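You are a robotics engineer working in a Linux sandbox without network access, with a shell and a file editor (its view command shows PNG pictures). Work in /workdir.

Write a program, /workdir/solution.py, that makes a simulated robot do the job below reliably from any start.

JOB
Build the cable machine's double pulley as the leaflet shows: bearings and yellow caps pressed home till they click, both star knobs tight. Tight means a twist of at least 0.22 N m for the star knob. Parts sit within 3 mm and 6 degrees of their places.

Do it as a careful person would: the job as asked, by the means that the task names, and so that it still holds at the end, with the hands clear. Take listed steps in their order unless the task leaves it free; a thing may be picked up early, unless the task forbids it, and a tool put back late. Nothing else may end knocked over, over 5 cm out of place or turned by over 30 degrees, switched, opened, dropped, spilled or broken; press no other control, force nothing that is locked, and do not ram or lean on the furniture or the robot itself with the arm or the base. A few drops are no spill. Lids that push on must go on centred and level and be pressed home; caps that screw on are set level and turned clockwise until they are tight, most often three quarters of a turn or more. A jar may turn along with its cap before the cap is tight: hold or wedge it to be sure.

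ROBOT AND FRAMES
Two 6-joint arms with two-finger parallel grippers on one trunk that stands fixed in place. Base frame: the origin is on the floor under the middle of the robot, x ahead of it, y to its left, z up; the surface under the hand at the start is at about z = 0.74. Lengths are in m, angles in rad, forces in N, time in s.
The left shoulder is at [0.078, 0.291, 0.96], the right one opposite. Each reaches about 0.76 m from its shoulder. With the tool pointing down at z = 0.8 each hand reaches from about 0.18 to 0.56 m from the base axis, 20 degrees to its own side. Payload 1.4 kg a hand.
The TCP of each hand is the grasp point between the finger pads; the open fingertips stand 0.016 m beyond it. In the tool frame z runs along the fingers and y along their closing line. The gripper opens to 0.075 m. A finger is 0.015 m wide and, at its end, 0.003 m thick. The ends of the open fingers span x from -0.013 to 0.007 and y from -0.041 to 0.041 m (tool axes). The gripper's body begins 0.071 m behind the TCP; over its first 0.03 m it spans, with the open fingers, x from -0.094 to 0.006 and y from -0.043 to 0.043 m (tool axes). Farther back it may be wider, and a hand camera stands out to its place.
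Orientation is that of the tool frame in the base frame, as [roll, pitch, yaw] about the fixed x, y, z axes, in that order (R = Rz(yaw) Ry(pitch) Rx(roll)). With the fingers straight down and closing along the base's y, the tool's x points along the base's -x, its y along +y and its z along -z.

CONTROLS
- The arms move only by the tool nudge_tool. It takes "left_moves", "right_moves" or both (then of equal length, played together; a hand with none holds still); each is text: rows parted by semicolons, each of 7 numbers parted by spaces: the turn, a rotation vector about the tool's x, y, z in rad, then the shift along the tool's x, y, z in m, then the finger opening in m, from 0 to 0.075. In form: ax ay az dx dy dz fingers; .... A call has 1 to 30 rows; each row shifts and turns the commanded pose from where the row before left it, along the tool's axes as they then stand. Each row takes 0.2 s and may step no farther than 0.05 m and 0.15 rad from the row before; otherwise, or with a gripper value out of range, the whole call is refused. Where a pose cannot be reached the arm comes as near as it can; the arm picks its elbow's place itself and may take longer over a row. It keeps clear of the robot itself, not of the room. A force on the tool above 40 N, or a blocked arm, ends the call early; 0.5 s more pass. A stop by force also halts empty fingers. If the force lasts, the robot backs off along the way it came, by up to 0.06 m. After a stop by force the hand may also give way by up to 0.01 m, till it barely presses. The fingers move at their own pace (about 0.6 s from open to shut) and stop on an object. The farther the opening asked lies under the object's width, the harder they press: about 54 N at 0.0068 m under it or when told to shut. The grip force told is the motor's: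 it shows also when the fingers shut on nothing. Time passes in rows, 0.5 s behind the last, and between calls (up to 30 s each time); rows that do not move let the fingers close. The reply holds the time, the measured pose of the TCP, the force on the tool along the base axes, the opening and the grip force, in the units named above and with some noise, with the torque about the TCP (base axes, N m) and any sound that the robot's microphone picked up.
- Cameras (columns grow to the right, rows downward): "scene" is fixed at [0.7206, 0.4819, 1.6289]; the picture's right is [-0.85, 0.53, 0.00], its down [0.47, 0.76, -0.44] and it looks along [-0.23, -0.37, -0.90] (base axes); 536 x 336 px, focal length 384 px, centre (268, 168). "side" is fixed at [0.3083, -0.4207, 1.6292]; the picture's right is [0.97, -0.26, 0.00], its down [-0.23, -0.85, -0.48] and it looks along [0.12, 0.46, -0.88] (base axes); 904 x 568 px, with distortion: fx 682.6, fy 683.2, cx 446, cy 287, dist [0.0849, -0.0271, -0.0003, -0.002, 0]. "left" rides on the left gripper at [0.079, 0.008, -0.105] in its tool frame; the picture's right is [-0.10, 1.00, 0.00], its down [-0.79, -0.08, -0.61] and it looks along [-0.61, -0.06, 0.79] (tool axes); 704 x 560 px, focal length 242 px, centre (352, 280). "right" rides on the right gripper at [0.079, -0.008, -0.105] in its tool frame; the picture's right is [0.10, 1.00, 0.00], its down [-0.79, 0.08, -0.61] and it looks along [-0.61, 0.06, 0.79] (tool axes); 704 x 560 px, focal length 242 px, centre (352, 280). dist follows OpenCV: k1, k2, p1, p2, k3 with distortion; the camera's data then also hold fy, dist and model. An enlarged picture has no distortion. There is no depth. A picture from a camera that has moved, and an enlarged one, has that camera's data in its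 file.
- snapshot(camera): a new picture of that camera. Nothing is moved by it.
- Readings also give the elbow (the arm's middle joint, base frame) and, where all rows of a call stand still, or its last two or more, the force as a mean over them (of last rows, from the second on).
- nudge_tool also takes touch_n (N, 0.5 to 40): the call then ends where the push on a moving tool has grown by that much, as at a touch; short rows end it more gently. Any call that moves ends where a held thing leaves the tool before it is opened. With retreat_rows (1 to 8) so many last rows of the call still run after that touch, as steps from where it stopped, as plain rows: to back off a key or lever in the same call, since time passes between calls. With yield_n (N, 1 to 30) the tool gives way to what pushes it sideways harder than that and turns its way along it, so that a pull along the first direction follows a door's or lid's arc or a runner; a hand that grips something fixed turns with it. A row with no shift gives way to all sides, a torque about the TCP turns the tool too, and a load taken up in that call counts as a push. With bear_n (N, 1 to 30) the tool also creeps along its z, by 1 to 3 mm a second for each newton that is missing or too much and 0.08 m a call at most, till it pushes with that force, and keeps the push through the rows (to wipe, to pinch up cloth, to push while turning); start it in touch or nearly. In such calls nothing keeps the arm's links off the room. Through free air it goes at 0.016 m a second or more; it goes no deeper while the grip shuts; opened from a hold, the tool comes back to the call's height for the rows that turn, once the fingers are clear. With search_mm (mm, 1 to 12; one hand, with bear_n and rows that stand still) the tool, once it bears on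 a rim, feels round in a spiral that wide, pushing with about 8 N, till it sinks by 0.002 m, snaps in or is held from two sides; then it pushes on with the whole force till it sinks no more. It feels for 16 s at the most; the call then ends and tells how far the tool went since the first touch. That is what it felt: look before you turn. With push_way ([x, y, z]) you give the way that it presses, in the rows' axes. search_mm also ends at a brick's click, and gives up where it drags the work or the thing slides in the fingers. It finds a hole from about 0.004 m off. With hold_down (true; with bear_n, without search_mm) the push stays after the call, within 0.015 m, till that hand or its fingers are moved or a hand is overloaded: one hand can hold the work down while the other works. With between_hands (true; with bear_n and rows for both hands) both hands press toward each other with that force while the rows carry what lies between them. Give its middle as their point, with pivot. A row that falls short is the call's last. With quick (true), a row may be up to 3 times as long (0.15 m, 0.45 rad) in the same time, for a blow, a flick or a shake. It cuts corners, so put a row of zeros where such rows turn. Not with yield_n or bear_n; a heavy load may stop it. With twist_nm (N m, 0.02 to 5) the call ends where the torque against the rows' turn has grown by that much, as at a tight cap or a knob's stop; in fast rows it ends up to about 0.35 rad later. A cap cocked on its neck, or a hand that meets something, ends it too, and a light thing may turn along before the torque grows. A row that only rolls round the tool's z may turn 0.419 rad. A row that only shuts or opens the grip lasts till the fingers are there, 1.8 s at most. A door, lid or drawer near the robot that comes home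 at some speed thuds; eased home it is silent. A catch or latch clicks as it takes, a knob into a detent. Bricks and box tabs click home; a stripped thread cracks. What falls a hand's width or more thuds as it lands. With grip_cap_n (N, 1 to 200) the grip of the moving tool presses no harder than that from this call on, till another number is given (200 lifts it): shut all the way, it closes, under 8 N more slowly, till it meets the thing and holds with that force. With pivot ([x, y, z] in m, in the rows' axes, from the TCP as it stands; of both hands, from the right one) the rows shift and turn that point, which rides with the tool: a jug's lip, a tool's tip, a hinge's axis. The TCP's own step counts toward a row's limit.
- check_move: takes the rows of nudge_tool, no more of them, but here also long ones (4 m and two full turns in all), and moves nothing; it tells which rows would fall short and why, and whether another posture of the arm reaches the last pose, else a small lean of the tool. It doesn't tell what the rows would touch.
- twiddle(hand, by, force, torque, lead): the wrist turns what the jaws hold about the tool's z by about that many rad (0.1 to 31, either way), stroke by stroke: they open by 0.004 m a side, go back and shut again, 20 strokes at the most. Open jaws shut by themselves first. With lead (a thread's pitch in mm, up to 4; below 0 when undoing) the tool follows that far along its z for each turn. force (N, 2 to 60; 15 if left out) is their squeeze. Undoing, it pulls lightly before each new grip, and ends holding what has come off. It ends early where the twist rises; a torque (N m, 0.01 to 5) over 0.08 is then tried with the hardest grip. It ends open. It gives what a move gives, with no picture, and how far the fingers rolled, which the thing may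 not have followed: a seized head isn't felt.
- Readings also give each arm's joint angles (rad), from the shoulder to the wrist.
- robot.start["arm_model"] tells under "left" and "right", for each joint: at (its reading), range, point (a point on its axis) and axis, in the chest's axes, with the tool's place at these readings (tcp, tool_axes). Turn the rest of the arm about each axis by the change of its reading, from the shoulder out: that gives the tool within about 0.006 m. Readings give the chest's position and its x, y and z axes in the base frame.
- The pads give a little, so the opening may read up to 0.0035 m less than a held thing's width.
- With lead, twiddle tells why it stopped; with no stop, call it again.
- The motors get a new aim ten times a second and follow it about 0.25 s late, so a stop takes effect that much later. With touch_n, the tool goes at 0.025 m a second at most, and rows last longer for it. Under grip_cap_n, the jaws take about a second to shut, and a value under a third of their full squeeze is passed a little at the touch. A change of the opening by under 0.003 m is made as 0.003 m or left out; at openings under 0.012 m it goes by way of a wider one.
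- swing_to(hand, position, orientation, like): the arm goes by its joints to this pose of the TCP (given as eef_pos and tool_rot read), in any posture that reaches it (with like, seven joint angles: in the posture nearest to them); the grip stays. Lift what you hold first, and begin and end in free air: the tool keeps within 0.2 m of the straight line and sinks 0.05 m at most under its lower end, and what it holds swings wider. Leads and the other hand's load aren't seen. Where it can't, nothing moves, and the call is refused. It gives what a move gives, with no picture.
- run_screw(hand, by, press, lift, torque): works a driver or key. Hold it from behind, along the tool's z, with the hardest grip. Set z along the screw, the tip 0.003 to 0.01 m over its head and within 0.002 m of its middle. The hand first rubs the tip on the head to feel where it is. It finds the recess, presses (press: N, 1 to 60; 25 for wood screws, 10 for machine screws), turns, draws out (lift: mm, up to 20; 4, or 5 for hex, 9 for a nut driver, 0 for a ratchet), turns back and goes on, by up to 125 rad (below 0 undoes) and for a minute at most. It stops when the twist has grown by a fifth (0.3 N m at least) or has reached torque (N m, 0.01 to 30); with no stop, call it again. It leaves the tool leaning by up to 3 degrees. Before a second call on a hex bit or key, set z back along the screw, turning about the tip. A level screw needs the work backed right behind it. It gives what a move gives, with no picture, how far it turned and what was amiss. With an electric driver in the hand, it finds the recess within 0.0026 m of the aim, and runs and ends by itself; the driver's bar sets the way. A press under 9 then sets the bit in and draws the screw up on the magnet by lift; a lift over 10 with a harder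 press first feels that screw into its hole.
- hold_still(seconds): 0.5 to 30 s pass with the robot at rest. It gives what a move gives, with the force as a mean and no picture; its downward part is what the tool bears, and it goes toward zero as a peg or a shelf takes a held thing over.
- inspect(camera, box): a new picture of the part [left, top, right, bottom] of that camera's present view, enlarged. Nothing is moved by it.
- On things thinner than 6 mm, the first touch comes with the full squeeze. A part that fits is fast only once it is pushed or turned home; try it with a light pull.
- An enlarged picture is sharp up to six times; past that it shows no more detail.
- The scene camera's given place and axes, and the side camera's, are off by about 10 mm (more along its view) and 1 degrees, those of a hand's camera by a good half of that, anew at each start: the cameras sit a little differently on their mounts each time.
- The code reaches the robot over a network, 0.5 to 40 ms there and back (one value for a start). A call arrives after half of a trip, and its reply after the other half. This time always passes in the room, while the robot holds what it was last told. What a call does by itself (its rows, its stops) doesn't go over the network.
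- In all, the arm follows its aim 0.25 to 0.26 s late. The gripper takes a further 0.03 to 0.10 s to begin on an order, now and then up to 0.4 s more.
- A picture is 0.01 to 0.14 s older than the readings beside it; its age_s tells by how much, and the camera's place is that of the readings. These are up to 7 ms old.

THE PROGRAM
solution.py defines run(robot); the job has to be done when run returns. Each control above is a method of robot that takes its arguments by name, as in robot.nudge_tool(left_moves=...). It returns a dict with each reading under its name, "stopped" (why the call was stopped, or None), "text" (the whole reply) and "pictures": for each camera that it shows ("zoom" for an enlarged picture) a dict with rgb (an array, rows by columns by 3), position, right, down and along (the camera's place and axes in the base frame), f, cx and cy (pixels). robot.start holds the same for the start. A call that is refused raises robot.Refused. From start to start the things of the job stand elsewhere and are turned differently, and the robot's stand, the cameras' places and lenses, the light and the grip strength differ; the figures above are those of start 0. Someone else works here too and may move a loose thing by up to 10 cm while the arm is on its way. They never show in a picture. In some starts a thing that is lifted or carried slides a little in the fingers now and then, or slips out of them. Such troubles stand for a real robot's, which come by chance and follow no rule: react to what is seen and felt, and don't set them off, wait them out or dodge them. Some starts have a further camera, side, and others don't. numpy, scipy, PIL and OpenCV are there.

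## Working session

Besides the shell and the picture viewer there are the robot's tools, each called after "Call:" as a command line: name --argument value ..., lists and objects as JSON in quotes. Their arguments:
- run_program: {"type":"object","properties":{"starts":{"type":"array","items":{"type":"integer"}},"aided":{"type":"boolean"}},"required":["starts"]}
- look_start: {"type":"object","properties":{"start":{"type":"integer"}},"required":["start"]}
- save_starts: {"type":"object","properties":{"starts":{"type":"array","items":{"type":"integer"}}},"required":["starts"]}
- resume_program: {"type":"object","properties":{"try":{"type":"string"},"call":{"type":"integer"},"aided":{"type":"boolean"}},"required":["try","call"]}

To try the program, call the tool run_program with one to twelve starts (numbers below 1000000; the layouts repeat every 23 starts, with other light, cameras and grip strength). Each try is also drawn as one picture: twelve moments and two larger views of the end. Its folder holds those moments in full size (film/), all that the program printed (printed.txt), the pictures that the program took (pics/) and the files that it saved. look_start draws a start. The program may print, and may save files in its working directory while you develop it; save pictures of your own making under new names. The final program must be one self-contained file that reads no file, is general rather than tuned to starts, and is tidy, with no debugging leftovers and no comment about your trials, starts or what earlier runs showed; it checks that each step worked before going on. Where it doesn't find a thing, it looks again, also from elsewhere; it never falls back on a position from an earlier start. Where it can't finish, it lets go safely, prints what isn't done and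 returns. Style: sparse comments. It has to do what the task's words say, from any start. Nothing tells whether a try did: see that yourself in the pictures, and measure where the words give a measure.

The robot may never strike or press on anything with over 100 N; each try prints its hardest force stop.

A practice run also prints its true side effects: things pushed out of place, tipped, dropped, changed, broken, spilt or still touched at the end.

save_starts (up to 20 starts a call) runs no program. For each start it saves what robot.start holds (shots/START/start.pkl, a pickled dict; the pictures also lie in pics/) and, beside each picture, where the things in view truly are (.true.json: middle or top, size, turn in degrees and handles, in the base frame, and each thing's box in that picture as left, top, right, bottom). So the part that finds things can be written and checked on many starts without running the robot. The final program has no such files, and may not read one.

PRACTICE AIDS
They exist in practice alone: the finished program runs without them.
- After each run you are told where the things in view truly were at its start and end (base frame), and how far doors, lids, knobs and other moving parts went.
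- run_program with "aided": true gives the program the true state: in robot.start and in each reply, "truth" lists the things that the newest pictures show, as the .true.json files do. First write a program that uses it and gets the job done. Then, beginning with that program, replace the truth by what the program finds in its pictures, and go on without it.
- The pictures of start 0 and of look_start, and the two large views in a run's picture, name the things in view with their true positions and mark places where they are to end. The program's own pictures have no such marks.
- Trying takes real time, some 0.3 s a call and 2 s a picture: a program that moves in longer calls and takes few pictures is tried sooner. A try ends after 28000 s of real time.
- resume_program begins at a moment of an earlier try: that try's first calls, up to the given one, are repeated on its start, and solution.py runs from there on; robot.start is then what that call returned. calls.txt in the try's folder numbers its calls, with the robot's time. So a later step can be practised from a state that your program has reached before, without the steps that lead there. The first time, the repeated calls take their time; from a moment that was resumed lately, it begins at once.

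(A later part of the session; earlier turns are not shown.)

```bash
cd /workdir/dev; cat p4_table.py
```

```text
# ---------------------------------------------------------------- things

def column(r, z0, z1, x=0.0):
    a = np.linspace(0, 2 * np.pi, max(10, int(r * 1200)), endpoint=False)
    return np.array([[x + r * np.cos(t), r * np.sin(t), z] for t in a for z in np.linspace(z1, z0, 2 + int((z1 - z0) / 0.007))])


def sheet(z):
    return np.array([[x, y, z] for x in np.linspace(-HALF_LENGTH, HALF_LENGTH, 32) for y in np.linspace(-HALF_WIDTH, HALF_WIDTH, 5)])


def squares(radius, step):
    a = np.arange(-radius, radius + step / 2, step)
    return np.array([[x, y, 0] for x in a for y in a])


class Kind:
    """A kind of part: its edge model, its number, its size in mm, where it is gripped and its weight in N."""

    def __init__(self, name, shape, count, radius, height, grip_height, width=None, weight=0.0, points=None):
        self.name, self.shape, self.count, self.weight = name, shape, count, weight
        self.radius, self.height = radius * MM, height * MM
        self.grip_height, self.width = grip_height * MM, (width or 2 * radius) * MM
        self.points = column(self.radius, 0, self.height) if points is None else points
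        self.solids = shape(UP)[1]

    def poses(self, T):
        """T and the turns of it that may fit better."""
        return turned(T, 0.53, 0.13) if self is KNOB else turned(T, 0.1, 0.03) if self is COVER else [T]


SPACER = Kind('spacer', spacer_shape, 4, 9.5, 8, 0)
SHEAVE = Kind('sheave', sheave_shape, 2, 29, 18, 0, weight=0.5)
BEARING = Kind('bearing', bearing_shape, 2, 15, 9, 0, weight=0.3)
SLEEVE = Kind('sleeve', sleeve_shape, 3, 8, 35, 22)
KNOB = Kind('star knob', knob_shape, 2, 19.8, 24, 12.5, 39, 0.3)
CAP = Kind('cap', cap_shape, 3, 7.45, 13.5, 2)
COVER = Kind('cover plate', cover_shape, 1, 96, 5, 0, 56, 3.9, sheet(5 * MM))
PLATE = Kind('axle plate', plate_shape, 1, 96, 60, 36, 8, 4.4, np.vstack(
    [sheet(PLATE_TOP)] + [column(5 * MM, 0, AXLE_TOP, x) for x in AXLES] + [column(4 * MM, 0, POST_TOP, x) for x in POSTS]))
LEAFLET = Kind('leaflet', leaflet_shape, 1, 210, 259, 0, points=np.array(
    [up * LEAFLET_TOP + [0, y, 0] for up in np.linspace(0, 1, 21) for y in np.linspace(-0.21, 0.21, 29)]))
BLOCKS = Kind('blocks', cover_shape, 1, 96, 14, 0, points=sheet(14 * MM))

# The leaflet's steps: the part, its post, and the height of its underside when it is home.
STEPS = [(kind, x, seat * MM) for kind, posts, seat in (
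    (SPACER, AXLES, 4), (SHEAVE, AXLES, 12), (BEARING, AXLES, 21), (SPACER, AXLES, 30), (SLEEVE, POSTS, 4),
    (COVER, (0.0,), 39), (KNOB, AXLES, 44), (CAP, POSTS, 44)) for x in posts]


class Thing:
    def __init__(self, kind, T):
        self.kind, self.T = kind, T

    def points(self):
        return apply(self.T, self.kind.points)


def assembly(mounted, hiding=()):
    """The axle plate's shape with the parts on it; those on top add their edges, the hiding ones never."""
    def shape(eye):
        edges, solids = plate_shape(eye)
        for part in (*mounted, *hiding):
            back = inv(part.T)
            solids += [lambda P, margin, back=back, contains=contains: contains(apply(back, P), margin) for contains in part.kind.solids]
            if part in mounted and part.kind in (COVER, KNOB, CAP):
                E = np.vstack(part.kind.shape(apply(back, eye))[0][:-5 if part.kind is COVER else None])[::1 if part.kind is COVER else 4]
                edges.append(np.c_[apply(part.T, E[:, :3]), E[:, 3:6] @ back[:3, :3], E[:, 6:9] @ back[:3, :3], E[:, 9:]])
        return edges, solids
    return shape


LENS = np.array([0.084, 0.0, -0.111])
HULL = np.array([LENS, TIP] + [[x, y, z] for x in (-0.094, -0.044, 0.006) for y in (-0.046, 0.046) for z in (-0.071, -0.12, -0.17)]
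                + [[x, y, -0.03] for x in (-0.044, 0.006) for y in (-0.046, 0.046)])


def off_deck(P):
    """How far a place on the table is from the robot's deck."""
    return np.maximum(P[..., 0] - 0.17, np.abs(P[..., 1]) - 0.43)


def deck_room(T):
    """Room between the hand and the zone round the robot's deck that it keeps out of."""
    P = apply(T, HULL)
    out = np.c_[P[:, 0] - 0.17, np.abs(P[:, 1]) - 0.43, P[:, 2] - 0.86]
    return np.min(norm(np.maximum(out, 0)) + np.minimum(out.max(1), 0) - 0.028 * (np.arange(len(P)) == 0)) - 0.014


def clearance(T, opening, obstacles):
    """Room between the hand with its camera and the obstacle points, the deck and, for its rear, the table."""
    P = apply(inv(T), obstacles[norm(obstacles - T[:3, 3]) < 0.3])
    return min(hand_distance(P, opening).min(initial=1), norm(P - LENS).min(initial=1) - 0.028, deck_room(T),
               apply(T, HULL[HULL[:, 2] < 0])[:, 2].min() - TABLE - 0.02)


def gripping(point, yaw, tilt, reach_in=None):
    """The tool pose with the fingers' low corner level with a point and their pads beside it."""
    R, back = facing(yaw, tilt), max(0.0, -np.sin(tilt))
    reach_in = 0.0048 * np.cos(2 * tilt) + 0.01 * back if reach_in is None else reach_in
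    return pose(R, point - rz(yaw) @ [reach_in, 0, -0.01 * back] - R @ TIP)


class Grasp:
    """A way to grip a thing; yaw counts from the thing's own heading."""

    def __init__(self, arm, thing, yaw, tilt):
        self.arm, self.thing, self.yaw, self.tilt = arm, thing, yaw, tilt
        kind = thing.kind
        self.by_holes = kind is COVER and abs(np.sin(yaw)) > 0.7
        self.width, self.height = (0.0713, 0.001) if self.by_holes else (kind.width, kind.grip_height)
        self.over = kind.height - self.height + 0.007
        self.gape = min(OPEN, self.width + 0.012)

    def tool(self, lift=0.0, T=None):
        T = self.thing.T if T is None else T
        return gripping(T[:3, 3] + UP * (self.height + lift), heading(T) + self.yaw, self.tilt)

    def cost(self, obstacles, T=None):
        """How awkward this grip is with the thing at T; infinite where it cannot be made."""
        low, high = self.tool(0, T), self.tool(0.035, T)
        q = self.arm.solve(low, 0.05)
        if q is None or self.arm.solve(high, 0.02) is None:
            return np.inf
        room = min(clearance(at, opening, obstacles)
                   for at, opening in ((low, self.width), (low, self.gape), (high, self.gape)))
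        if room < 0.003:
            return np.inf
        return 0.4 * abs(q[5]) + abs(self.tilt - 0.35) + 150 * max(0.0, 0.013 - room) + 2 * max(0.0, 0.9 - q[2])


def locate(view, shape, poses, shifts, step, sigma):
    """The best fit of a shape among these poses and their shifts, which lie a step apart."""
    scores = np.array([view.search(shape, T, shifts, step) for T in poses])
    i, j = np.unravel_index(scores.argmax(), scores.shape)
    return view.fit(shape, shifted(poses[i], shifts[j]), sigma, [2.5 * step, 0.0012, 0.0006, 0.0004])


def turned(T, span, step):
    """T turned about the upright through it, in steps up to a span either way."""
    return [changed(T, np.r_[0, 0, k * step, 0, 0, 0]) for k in range(-int(span / step), int(span / step) + 1)]


# ---------------------------------------------------------------- finding things

class Ground:
    """A view laid flat on the table, with the places that have the table's tint."""
    CELL, LEVEL = 0.002, 0.008
    X, Y = np.arange(-0.1, 1.0, CELL), np.arange(-1.0, 1.0, CELL)
    # How each kind stands out (in brightness, redness, yellowness), by how much at least, at what height, and its bore.
    LOOKS = {SHEAVE: ((-1, 0, -1), 0.1, 0.012, 0.016), SLEEVE: ((0, -1, -1), 0.15, 0.019, 0), CAP: ((0, 0, 1), 0.1, 0.008, 0),
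             KNOB: ((-1, 0, -1), 0.1, 0.018, 0), BEARING: ((0, 2, -1), 0.08, 0.009, 0.007), SPACER: ((1, 0, -0.5), 0.05, 0.008, 0.0055)}

    def __init__(self, view, lean=0.003):
        self.view, self.sigma = view, [lean, lean, 0.3, 0.02, 0.02, 0.002]
        x, y = np.meshgrid(self.X, self.Y, indexing='ij')
        self.cells = np.dstack([x, y, np.full_like(x, TABLE + self.LEVEL)])
        r, g, b = cv2.split(np.log(sample(cv2.GaussianBlur(view.rgb, (0, 0), 1), view.project(self.cells)) + np.float32(8)))
        self.colour = cv2.merge([(r + g + b) / 3, r - g, g - b])
        shown = view.shows(self.cells) & (norm(self.cells - view.T[:3, 3]) < 2.2 * (view.T[2, 3] - TABLE))
        self.near = np.min([norm(self.cells[..., :2] - at[:2]) for at in SHOULDER.values()], axis=0) < 0.76
        self.near &= off_deck(self.cells) > 0.01
        middle = self.colour[shown & self.near]
        warmth = middle[:, 1] + middle[:, 2]
        self.tint = np.median(middle[warmth > np.percentile(warmth, 80) - 0.08], axis=0)
        self.colour = (self.colour - self.tint) * shown[..., None]
        self.top = shown & (norm(self.colour[..., 1:]) < 0.1) & (self.colour[..., 0] > -1)
        self.inland = None

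    def cell(self, P):
        return tuple(np.clip(np.round((P[..., k] - axis[0]) / self.CELL).astype(int), 0, len(axis) - 1)
                     for k, axis in enumerate((self.X, self.Y)))

    def response(self, look, distance, reach, sectors=1):
        """How well a patch, given by the distance from its edge, stands out from the table on nearly all sides."""
        a = np.arange(-int(reach / self.CELL), int(reach / self.CELL) + 1) * self.CELL
        x, y = np.meshgrid(a, a, indexing='ij')
        d, sector = distance(x, y), (np.arctan2(y, x) + 4) // (2 * np.pi / sectors) % sectors

        def mean(image, where):
            return cv2.filter2D(np.float32(image), -1, np.float32(where / where.sum()))

        image, on_top = self.colour @ np.float32(look), mean(self.top, (d > 0.008) & (d < 0.024)) > 0.35
        contrast = [mean(image, (d < 0) & (sector == k)) - mean(image, (d > 0.002) & (d < 0.01) & (sector == k)) for k in range(sectors)]
        return np.sort(contrast, axis=0)[sectors // 6] * (on_top & self.near)

    def best_spots(self, response, least, radius, known):
        """The peaks of a response, strongest first, that no known thing accounts for."""
        size = 2 * int(radius / self.CELL) + 1
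        peaks = (response >= cv2.dilate(response, np.ones((size, size), np.uint8))) & (response > least)
        return sorted(map(tuple, np.argwhere(peaks & ~self.taken(known, 2))), key=lambda spot: -response[spot])

    def taken(self, things, border):
        """The cells that show these things."""
        mask = np.zeros(self.top.shape, np.uint8)
        for thing in things:
            image = np.array([self.view.along_ray(p, self.LEVEL) for p in thing.points()])
            hull = cv2.convexHull(np.int32(self.cell(image)).T[:, ::-1].copy())
            cv2.fillConvexPoly(mask, hull, 1)
            cv2.polylines(mask, [hull], True, 1, 2 * border + 1)
        return mask > 0

    def slabs(self, shape, height, red_height, known, like=0.0):
        """Good fits of a plate's shape at the red patches, with headings near a given one."""
        def slab_at(yaw):
            c, s = np.cos(yaw), np.sin(yaw)
            return lambda x, y: np.maximum(np.abs(c * x + s * y) - HALF_LENGTH, np.abs(c * y - s * x) - HALF_WIDTH)

        yaws, matches = like + np.radians(np.arange(-90, 90, 6)), []
        responses = np.array([self.response((0, 1, 0), slab_at(yaw), 0.125) for yaw in yaws])
        for spot in self.best_spots(responses.max(0), 0.1, 0.03, known)[:4]:
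            T = on_table(*self.view.along_ray(self.cells[spot], red_height)[:2], yaws[responses[:, spot[0], spot[1]].argmax()], height)
            match = locate(self.view, shape, turned(T, 0.11, 0.025), squares(0.026, 0.002), 0.002, self.sigma)
            log('   slab', f1(match.T[:2, 3]), 'r %.2f q %.2f n %d' % (responses.max(0)[spot], match.quality, match.count))
            if match.quality > 0.45 and match.count > 60:
                matches.append(Match(on_table(*match.T[:2, 3], heading(match.T), height), quality=match.quality))
        return matches

    def leaflet(self, cover):
        """The leaflet, which stands behind the cover."""
        yaw = heading(cover.T) + np.pi / 2
        yaw += np.pi * (rz(yaw)[:2, 0] @ cover.T[:2, 3] < 0)
        poses = turned(on_table(*cover.T[:2, 3], yaw) @ pose(p=(0.12, 0, 0)), 0.3, 0.02)
        shifts = np.array([[x, y, 0] for x in np.arange(-0.12, 0.14, 0.004) for y in np.arange(-0.28, 0.28, 0.004)]) @ rz(yaw).T
        match = locate(self.view, leaflet_shape, poses, shifts, 0.004, [0.03, 0.03, 0.1, 0.02, 0.02, 0.003])
        log('   leaflet', f1(change(match.T, cover.T)), 'q %.2f n %d' % (match.quality, match.count))
        return [Thing(LEAFLET, match.T)] if match.quality > 0.4 else []

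    def small_things(self, counts, known):
        """So many small parts of each kind at the most, besides the known things."""
        found = []
        for kind, (look, least, height, bore) in self.LOOKS.items():
            if not counts.get(kind):
                continue
            middle, matches = (kind.radius + (bore or -kind.radius)) / 2, []
            response = self.response(look, lambda x, y: np.abs(np.hypot(x, y) - middle) + middle - kind.radius, kind.radius + 0.025, 6)
            for spot in self.best_spots(response, least, kind.radius + 0.004, known + found)[:counts[kind] + 10]:
                poses = kind.poses(on_table(*self.view.along_ray(self.cells[spot], height)[:2]))
                match = locate(self.view, kind.shape, poses, squares(0.006 + 0.3 * kind.height, 0.001), 0.001, self.sigma)
                if match.quality > 0.4: log('   cand', kind.name, f1(match.T[:2, 3]), 'r %.2f q %.2f n %d' % (response[spot], match.quality, match.count))
                if match.quality > 0.42 and match.count > 35:
                    matches.append((match.quality + min(0.6, response[spot]),
                                    Thing(kind, on_table(*match.T[:2, 3], heading(match.T) if kind is KNOB else 0))))
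            for score, thing in sorted(matches, key=lambda entry: -entry[0]):
                alike = [other for other in known + found if other.kind is kind]
                if (score > 0.8 and sum(other.kind is kind for other in found) < counts[kind]
                        and all(norm(other.T[:2, 3] - thing.T[:2, 3]) > (0.015 if other in found else 0.03) for other in alike)):
                    found.append(thing)
        return found

    def mark_out(self, things):
        """Measures how far each place is from the edge of the table top, which goes on under the things."""
        top = cv2.morphologyEx(np.uint8(self.top | self.taken(things, 7)), cv2.MORPH_CLOSE, np.ones((7, 7), np.uint8))
        self.inland = cv2.distanceTransform(top, cv2.DIST_L2, 5) * self.CELL

    def margin(self, P):
        """The least distance of the points from the edge of the table top."""
        return self.inland[self.cell(P)].min()
```

```bash
cd /workdir/dev; sed -n 1,400p p5_job.py
```

```text
# ---------------------------------------------------------------- the job

WORK_TILTS = np.radians([20, 16, 24, 27])
FAR_TILTS = np.radians([20, 28, 36, 43, 49, 54, 10, 0, -10, -20, -30])
RESTING = [0.008, 0.008, 0.3, 0.02, 0.02, 0.006]
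TIGHT, PITCH, LOBE = 0.38, 1.5 * MM, np.pi / 3


class Job:
    def __init__(self, robot):
        self.robot = robot
        self.calibration = Calibration()
        self.arms = [Arm(robot, side, self.calibration) for side in SIGN]
        self.scene = told_pose(robot.start['pictures']['scene'])
        self.plate, self.ground, self.last_update = None, None, {}
        self.loose, self.fixtures, self.misses = [], [], []
        # The finished parts and the one that is on its post but not yet home, in the plate's axes.
        self.mounted, self.fresh = [], []
        self.threading, self.clicks = False, 0
        self.setbacks, self.random = Counter(), np.random.default_rng(0)

    def whim(self):
        """A random cost that makes a step be tried in other ways after it has failed."""
        return self.random.uniform(0, min(1.0, 0.4 * self.setbacks[len(self.mounted)]))

    # ------------------------------------------------------------ moving about

    def stack(self):
        """The axle plate and the parts on it."""
        if not self.plate:
            return []
        return [self.plate] + [Thing(part.kind, self.plate.T @ part.T) for part in self.mounted + self.fresh]

    def covered(self):
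        return any(part.kind is COVER for part in self.mounted + self.fresh)

    def obstacles(self, but=None):
        return np.vstack([thing.points() for thing in self.stack() + self.loose + self.fixtures if thing is not but])

    def safe_height(self, arm):
        """The height of the fingertips at which they and their load pass over everything."""
        top = max([thing.points()[:, 2].max() for thing in self.stack() + self.loose if thing is not arm.load], default=TABLE + 0.06)
        return top + 0.022 + (arm.load.kind.grip_height + 0.005 * arm.load.kind.weight if arm.load else 0.003)

    @staticmethod
    def raised(arm, T, height):
        """T lifted till the fingertips are at a height, and drawn in as far as the arm's reach asks."""
        T = shifted(T, UP * max(0.0, height - apply(T, TIP)[2]))
        inward = rz(bearing_from(arm.side, T[:3, 3])) @ [-0.005, 0, 0]
        for k in range(20):
            if arm.solve(shifted(T, k * inward), 0.01) is not None:
                return shifted(T, k * inward)
        return T

    def lift(self, arm):
        height = self.safe_height(arm)
        for allowed, extra in ((0.004, 0.0), (0.008, 0.008)):
            if apply(arm.tool(), TIP)[2] < height - allowed:
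                arm.follow(arm.straight(self.raised(arm, arm.tool(), height + extra), 0.01), free=False)

    def travel(self, arm, T, opening=None):
        """Up, across and down to T, with the other arm out of the way."""
        for other in self.arms:
            if other is not arm:
                self.park(other)
        self.cross(arm, T, opening)

    def cross(self, arm, T, opening=None):
        self.lift(arm)
        if not arm.load or not arm.aim_known:
            arm.swing(arm.rest(arm.q))
        height = self.safe_height(arm)
        end = self.raised(arm, T, height)
        a, b = arm.q, arm.need(end)
        n = int(2 + max(norm(end[:3, 3] - arm.tool()[:3, 3]) / 0.025, np.abs(b - a).max() / 0.09))
        path = []
        for s in np.linspace(0, 1, n + 1)[1:]:
            q = a + (b - a) * (s - 0.6 * np.sin(2 * np.pi * s) / (2 * np.pi))
            via = self.raised(arm, arm.tool(q), height)
            for _ in range(20):
                if s < 1 and deck_room(via) < 0:
                    via = shifted(via, [0.005, 0, 0])
            lifted = arm.solve(via)
            path.append(q if lifted is None else lifted)
        if norm(change(T, end)) > 0.001:
            path += [path[-1]] + arm.straight(T, 0.012, end)
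        arm.follow(path, opening)

    @staticmethod
    def lookout(arm, azimuth=0.9):
        """A pose high over the table; as a rule, out to the arm's own side."""
        azimuth *= SIGN[arm.side]
        return pose(facing(azimuth, 0.2), SHOULDER[arm.side] + rz(azimuth) @ [0.3, 0, 0.04])

    def parked(self, arm):
        return norm(arm.tool()[:3, 3] - self.lookout(arm)[:3, 3]) < 0.05

    def park(self, arm):
        if not self.parked(arm):
            self.cross(arm, self.lookout(arm))

    # ------------------------------------------------------------ looking

    @staticmethod
    def view(arm, at, zoom):
        view = arm.look(at, zoom)
        if arm.load:
            view.screens.append((arm.tool() @ arm.in_hand, arm.load.kind.solids))
        return view

    def screen(self):
        """The axle plate with its finished parts, as something that hides other things."""
        return self.plate.T, assembly(self.mounted)(UP)[1]

    def see_fingers(self, arm):
        for _ in range(3):
            view = arm.look(apply(arm.tool(), [0, 0, 0.004]), 2.4)
            view.T, view.hand = self.calibration.mount(arm.side), None
            shape = finger_shape(arm.width)
            shifts = np.vstack([squares(0.012, 0.001) + depth * UP for depth in np.arange(-0.012, 0.013, 0.003)]) @ view.T[:3, :3].T
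            start = pose(p=shifts[view.search(shape, pose(), shifts, 0.001).argmax()])
            match = view.fit(shape, start, [0.01] * 3 + [0.006] * 3, [0.004, 0.002, 0.001, 0.0005], pose())
            if match.quality > 0.7:
                return self.calibration.see_fingers(arm.side, view, match)
            arm.follow(arm.straight(shifted(arm.tool(), [0.02, -0.04 * SIGN[arm.side], 0]), 0.02))
        raise Failed(f'the {arm.side} fingers are not seen')

    def see_plate(self, arm, at=None, zoom=2.2, doubt=0.0):
        """Measures the axle plate as this arm sees it now."""
        view = self.view(arm, apply(self.plate.T, [0, 0, 0.02]) if at is None else at, zoom)
        shape, shifts = assembly(self.mounted, self.fresh), squares(0.02 + 0.3 * doubt, 0.002)

        def fit(T, reaches):
            sigma = [0.006 + doubt] * 2 + [0.1] + [0.02] * 2 + [0.004 + 0.2 * doubt]
            return view.fit(shape, T, sigma, reaches, on_table(*T[:2, 3], heading(T)), 0.5 * MM if self.covered() else 0.2 * MM)

        match = fit(self.plate.T, [0.003, 0.0015, 0.0006])
        for yaw in sorted(np.arange(-6, 7) * 0.05, key=abs):
            if match.quality < (0.7 if yaw == 0 else 0.63):
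                T = on_table(*self.plate.T[:2, 3], heading(self.plate.T) + yaw)
                other = fit(shifted(T, shifts[view.search(shape, T, shifts, 0.002).argmax()]), [0.008, 0.005, 0.003, 0.0015, 0.0006])
                match = max(match, other, key=Match.merit)
        moved = change(match.T, self.plate.T)
        if norm(moved[3:]) > 0.001:
            match = fit(match.T, [0.001, 0.0006])
        log('plate', arm.side, 'q %.2f n %d' % (match.quality, match.count), f1(change(match.T, self.plate.T)))
        surprise = norm(moved[3:]) > 0.008 + doubt or abs(moved[2]) > 0.05 + doubt
        if match.quality < (0.6 if surprise else 0.45) or match.count < 30:
            raise Failed('the axle plate is not seen')
        self.plate.T = match.T
        moved = change(match.T, self.calibration.plate())
        if norm(moved[3:5]) > 0.004 + doubt or abs(moved[2]) > 0.025 + doubt:
            self.calibration.plate_moved(match.T, 0.03, 0.1)
        if match.quality > 0.65 and arm.weight < 2 and np.abs(arm.q - self.last_update.get(arm.side, 9)).max() > 0.06:
            self.last_update[arm.side] = arm.q
            self.calibration.see_plate(arm.side, arm.q, view, match)
            correction = self.calibration.camera(arm.side, arm.q) @ inv(view.T)
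            self.plate.T, view.T = correction @ match.T, correction @ view.T
            view.screens, view.hand = [(correction @ T, solids) for T, solids in view.screens], (arm.tool(), arm.width)
        return view

    def calibrate(self, arm):
        """Looks at the axle plate: the first time from several postures, and at the fingers too."""
        doubt, seen, looks = 0.05, 0, 1 if arm.calibrated else 4
        for reach, z, swing, tilt in ((0.3, 0.97, 0, 0.3), (0.42, 0.89, -0.7, 0.25), (0.4, 0.89, 0.7, 0.1), (0.46, 0.87, 0, 0.35),
                                      (0.36, 0.93, 0.35, 0.5), (0.48, 0.92, -0.35, 0.55), (0.33, 0.92, -0.3, 0.1)):
            way = self.plate.T[:3, 3] - SHOULDER[arm.side]
            azimuth, reach = np.arctan2(way[1], way[0]), min(reach, max(0.3, norm(way[:2]) - 0.02))
            beside = norm(way[:2]) - reach
            swing *= np.clip(1.3 - 3 * beside, 0.3, 1)
            T = pose(facing(azimuth + swing, tilt + np.clip(beside - 0.1, 0, 0.3)), [*(SHOULDER[arm.side] + rz(azimuth) @ [reach, 0, 0])[:2], z])
            if arm.solve(T, 0.03) is None or deck_room(T) < 0.003:
                continue
            self.travel(arm, T, OPEN)
            if not (arm.calibrated or seen):
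                self.see_fingers(arm)
            distance = norm(self.plate.T[:3, 3] - self.calibration.camera(arm.side, arm.q)[:3, 3])
            try:
                self.see_plate(arm, None, np.clip(8 * distance, 1.5, 4), doubt)
            except Failed:
                continue
            doubt, seen = 0.02, seen + 1
            if seen == looks:
                break
        if seen < looks / 2:
            raise Failed(f'the {arm.side} camera does not find the axle plate')
        arm.calibrated = True

    def see_thing(self, arm, thing, radius, zoom):
        """Measures a loose part near where it is believed to be."""
        kind = thing.kind
        view = self.view(arm, apply(thing.T, [0, 0, kind.height / 2]), zoom)
        view.screens.append(self.screen())
        step, sigma = 0.002 if kind.radius > 0.02 else 0.001, [0.04] * 2 + RESTING[2:] if kind is COVER else RESTING
        match = locate(view, kind.shape, kind.poses(thing.T), squares(radius, step), step, sigma)
        for rise in (-0.007, 0.007, -0.014, 0.014) if kind is COVER else (-0.005, 0.005, -0.01):
            if match.quality < 0.75:
                T = pose(thing.T[:3, :3], view.along_ray(thing.T[:3, 3], thing.T[2, 3] - TABLE + rise))
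                other = locate(view, kind.shape, kind.poses(T), squares(radius + abs(rise), step), step, sigma)
                match = max(match, other, key=Match.merit)
        log('thing', kind.name, 'q %.2f n %d' % (match.quality, match.count), f1(change(match.T, thing.T)), f1(match.T[:3, 3]))
        if match.quality < 0.55:
            self.misses.append(thing)
            raise Failed(f'the {kind.name} is not where it was')
        thing.T = match.T

    def see_load(self, arm):
        """Measures how the part lies in the fingers, in which it may have slid or pivoted."""
        kind, tool = arm.load.kind, arm.tool()
        if not arm.holds():
            raise Failed(f'the {kind.name} has left the fingers')
        T = tool @ arm.in_hand
        view = arm.look(apply(T, [0, 0, kind.height / 2]), np.clip(0.11 / (kind.radius + 0.3 * kind.height + 0.006), 1.5, 6))
        sigma = [0.03, 0.03, 0.1, 0.003, 0.003, 0.003]
        match = view.fit(kind.shape, T, sigma, [0.002, 0.001, 0.0005, 0.0003])
        pads, shifts = tool @ pose(p=[0, 0, 0.012]), squares(0.008, 0.001)[:, [0, 2, 1]] @ tool[:3, :3].T
        for pivot in (0, 0.15, -0.15, 0.3, -0.3):
            if match.quality < 0.65:
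                other = locate(view, kind.shape, kind.poses(pads @ pose(ry(pivot)) @ inv(pads) @ T), shifts, 0.001, sigma)
                if other.merit() > match.merit() * (1.15 if pivot else 1):
                    match = other
        log('load', kind.name, 'q %.2f n %d' % (match.quality, match.count), f1(change(inv(tool) @ match.T, arm.in_hand)), 'w %.1f' % (arm.width * 1e3))
        if match.quality < 0.5:
            raise Failed(f'the {kind.name} is not seen in the hand')
        arm.in_hand = inv(tool) @ match.T

    def see_post(self, view, x):
        """The top of a post in the plate's axes."""
        view.screens.append((self.plate.T, self.screen()[1][len(PLATE.solids):]))
        match = view.fit(post_shape(x), self.plate.T, [1e-4] * 3 + [5e-4, 5e-4, 1e-4], [0.001, 0.0005])
        offset = apply(inv(self.plate.T), match.T[:3, 3]) * [1, 1, 0] * (match.quality > 0.6 and match.count > 25)
        log('post', 'q %.2f n %d' % (match.quality, match.count), f1(offset))
        return offset + [x, 0, AXLE_TOP if x in AXLES else POST_TOP]

    def see_mounted(self, arm, kind, x, seat):
        """How far above its seat the part on a post is, or None where it is not there."""
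        self.fresh = self.fresh or [Thing(kind, pose(p=(x, 0, seat)))]
        T = self.plate.T @ self.fresh[0].T
        distance = norm(T[:3, 3] - self.calibration.camera(arm.side, arm.q)[:3, 3])
        view = self.see_plate(arm, apply(self.plate.T, [x, 0, 0.035]), 1.5 if kind is COVER else np.clip(13 * distance, 1.5, 2.4))
        view.screens.append(self.screen())
        shifts = np.arange(-0.001, AXLE_TOP - seat, 0.001)[:, None] * UP
        shifts = (shifts[:, None] + squares(0.001, 0.001)).reshape(-1, 3)
        T = self.plate.T @ pose(self.fresh[0].T[:3, :3], (x, 0, seat))
        match = locate(view, kind.shape, kind.poses(T), shifts, 0.001, [0.02, 0.02, 0.3, 0.003, 0.003, 0.005])
        place, eye = apply(inv(self.plate.T), [match.T[:3, 3], view.T[:3, 3]]) - [x, 0, seat]
        ray = (place - eye) / norm(place - eye)
        place -= ray * (place[:2] @ ray[:2]) / (ray[:2] @ ray[:2] + 0.03)
        log('mounted', kind.name, 'q %.2f n %d' % (match.quality, match.count), f1(place), f1(match.T[:3, 2]))
        if match.quality < 0.42 or norm(place[:2]) > 0.0025 or place[2] < -0.003:
            self.fresh = []
            return None
        self.fresh = [Thing(kind, pose(rz(heading(inv(self.plate.T) @ match.T) * (kind is KNOB)), (x, 0, seat + place[2])))]
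        return place[2]

    def height_on_post(self, arm, kind, x, seat):
        proud = self.see_mounted(arm, kind, x, seat)
        if proud is None:
            raise Failed(f'the {kind.name} is not on its post')
        return proud

    # ------------------------------------------------------------ finding the parts

    def views(self):
        """The scene camera's view, then the hand cameras' from high up, the most promising first."""
        for arm in self.arms:
            self.park(arm)
        yield panorama(self.robot, 'scene', self.scene, 3)
        middle = np.mean([thing.T[:3, 3] for thing in self.stack()[:1] + self.loose] or [[0.5, 0, TABLE]], axis=0)
        lookouts = [(arm, self.lookout(arm, azimuth)) for arm in self.arms for azimuth in (-0.6, 0.1, 0.8, 1.5)]
        lookouts.sort(key=lambda lookout: norm(apply(lookout[1], [-0.15, 0, 0.2]) - middle))
        for arm, T in lookouts[:5]:
            if self.plate and not arm.calibrated:
                self.calibrate(arm)
            self.travel(arm, T, OPEN)
            view = panorama(self.robot, arm.side, self.calibration.camera(arm.side, arm.q), 2)
            view.hand = arm.tool(), arm.width
            yield view

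    def find_plate(self, view, lean):
        """Finds the axle plate, looks at it closely, and corrects the view's place by it."""
        before = self.plate.T if self.plate else None
        matches = Ground(view, lean).slabs(assembly(self.mounted, self.fresh), 0, COVER_SEAT if self.covered() else PLATE_TOP,
                                           self.fixtures, heading(before) if self.plate else 0)
        if matches:
            seen = max(matches, key=lambda m: m.quality - (norm(m.T[:3, 3] - before[:3, 3]) if self.plate else 0)).T
            self.plate = Thing(PLATE, seen)
        if self.plate:
            self.calibration.plate_moved(self.plate.T, 0.03, 0.1)
            self.calibrate(min(self.arms, key=lambda arm: norm(self.plate.T[:3, 3] - SHOULDER[arm.side]) - 0.1 * arm.calibrated))
        if matches:
            view.T[:2, 3] += self.plate.T[:2, 3] - seen[:2, 3]

    def survey(self):
        """Finds the axle plate and the parts that are still to be mounted."""
        wanted = Counter(kind for kind, _, _ in STEPS[len(self.mounted + self.fresh):])
        self.loose = []
        for number, view in enumerate(self.views()):
            lean = 0.015 if number else 0.003
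            if not (number and self.plate):
                self.find_plate(view, lean)
            ground = Ground(view, lean)
            missing = wanted - Counter(thing.kind for thing in self.loose)
            if missing[COVER] and self.plate:
                height = 0 if any(thing.kind is BLOCKS for thing in self.fixtures) else BLOCKS.height
                matches = ground.slabs(cover_shape, height, height + COVER.height, self.stack())
                if matches:
                    self.loose.append(Thing(COVER, max(matches, key=lambda m: m.quality).T))
                    self.fixtures = self.fixtures or ground.leaflet(self.loose[-1])
            leaflet = [thing for thing in self.fixtures if thing.kind is LEAFLET]
            self.loose += ground.small_things(missing, self.stack() + self.loose + leaflet + self.misses)
            if not self.ground:
                self.ground = ground
                ground.mark_out(self.stack() + self.loose)
            log('SURVEY', number, {k.name: n for k, n in (wanted - Counter(thing.kind for thing in self.loose)).items()})
            if self.plate and len(self.loose) == sum(wanted.values()):
                return
        self.misses = []
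        if not self.plate:
            raise Failed('the axle plate is not found')

    # ------------------------------------------------------------ picking up and putting down

    def grasps(self, arm, thing, tilts, for_mounting=False):
        """Ways to grip a thing, as (cost, grasp), the best first."""
        kind, obstacles = thing.kind, self.obstacles(thing)
        yaws = np.radians(np.arange(0, 360, {KNOB: 60, COVER: 180 if for_mounting else 90}.get(kind, 15)))
        if kind is PLATE:
            obstacles = np.vstack([obstacles, apply(thing.T, kind.points[norm(kind.points[:, :2]) > 0.01])])
        options = [Grasp(arm, thing, yaw, tilt) for tilt in tilts for yaw in yaws]
        costs = [grasp.cost(obstacles) + grasp.by_holes + self.whim() for grasp in options]
        return [(costs[i], options[i]) for i in np.argsort(costs) if np.isfinite(costs[i])]

    def pick(self, grasp):
        arm, thing, kind = grasp.arm, grasp.thing, grasp.thing.kind
        log('PICK', kind.name, arm.side, 'yaw %.0f tilt %.0f' % (np.degrees(wrap(grasp.yaw + heading(thing.T))), np.degrees(grasp.tilt)), f1(thing.T[:3, 3]))

        def measure(radius, zoom):
            if kind is PLATE:
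                self.see_plate(arm)
            else:
                self.see_thing(arm, thing, radius, zoom)

        if not arm.calibrated:
            self.calibrate(arm)
        zoom = np.clip(0.075 / (kind.radius + 0.3 * kind.height + 0.006), 1.4, 5)
        self.travel(arm, self.raised(arm, grasp.tool(grasp.over + 0.025), TABLE + 0.07), grasp.gape)
        measure(0.03, min(zoom, 3.0))
        arm.follow(arm.straight(self.raised(arm, grasp.tool(grasp.over), 0)))
        measure(0.004, zoom)
        self.straddle(grasp)
        self.grip(grasp)
        if kind is not PLATE:
            self.loose.remove(thing)
        if kind is COVER and not any(other.kind is BLOCKS for other in self.fixtures):
            self.fixtures.append(Thing(BLOCKS, on_table(*thing.T[:2, 3], heading(thing.T))))

    def straddle(self, grasp):
        """Lowers the open fingers from just over a thing round it."""
        arm = grasp.arm
        gap = 0.007 if grasp.by_holes else 0.004
        if not grasp.by_holes:
            arm.trim(self.raised(arm, grasp.tool(grasp.over), 0), TIP, 0, (1.5 * MM, 4 * MM, 1))
        arm.follow(arm.straight(arm.tool(arm.poised(grasp.tool(), gap)), 0.006))
        arm.trim(grasp.tool(), TIP, gap, (0.5 * MM if grasp.by_holes else 0.8 * MM, 1.8 * MM, 1))
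        arm.dip(apply(arm.tool(), TIP)[2] - apply(grasp.tool(), TIP)[2] + (0.002 if grasp.height < 0.0015 else 0))

    @staticmethod
    def grip(grasp):
        arm, thing, kind = grasp.arm, grasp.thing, grasp.thing.kind
        log('at', f1(apply(inv(thing.T) @ arm.tool(), TIP)))
        arm.relax()
        arm.set_opening(grasp.width - (0.008 if kind.weight > 2 else 0.006))
        log('grip w %.1f f %.0f' % (arm.width * 1e3, arm.grip))
        if abs(arm.width - grasp.width + 0.001) > 0.0035 or arm.grip < 6:
            arm.set_opening(grasp.gape)
            raise Failed(f'the {kind.name} is not between the fingers')
        arm.load, arm.in_hand, arm.held_width = thing, inv(arm.tool()) @ thing.T, arm.width
        arm.in_hand[1, 3], arm.weight = 0, kind.weight

    @staticmethod
    def let_go(arm, gap=0.012):
        arm.weight = 0.0
        arm.relax()
        arm.set_opening(min(OPEN, arm.width + gap))
        arm.load = None

    def put_down(self, arm, T):
        """Sets the load on the table at the pose T."""
        thing = arm.load
        log('PUT', thing.kind.name, f1(T[:3, 3]), heading(T))
        goal = T @ inv(arm.in_hand)
        self.travel(arm, shifted(goal, 0.02 * UP))
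        arm.follow(arm.straight(shifted(goal, 0.004 * UP), 0.005), free=False)
        arm.dip(apply(arm.tool(), TIP)[2] - apply(goal, TIP)[2] + 0.006)
        T = arm.tool() @ arm.in_hand
        log('down', f1(T[:3, 3]), 'w %.1f' % (arm.width * 1e3))
        thing.T = on_table(*T[:2, 3], heading(T))
```

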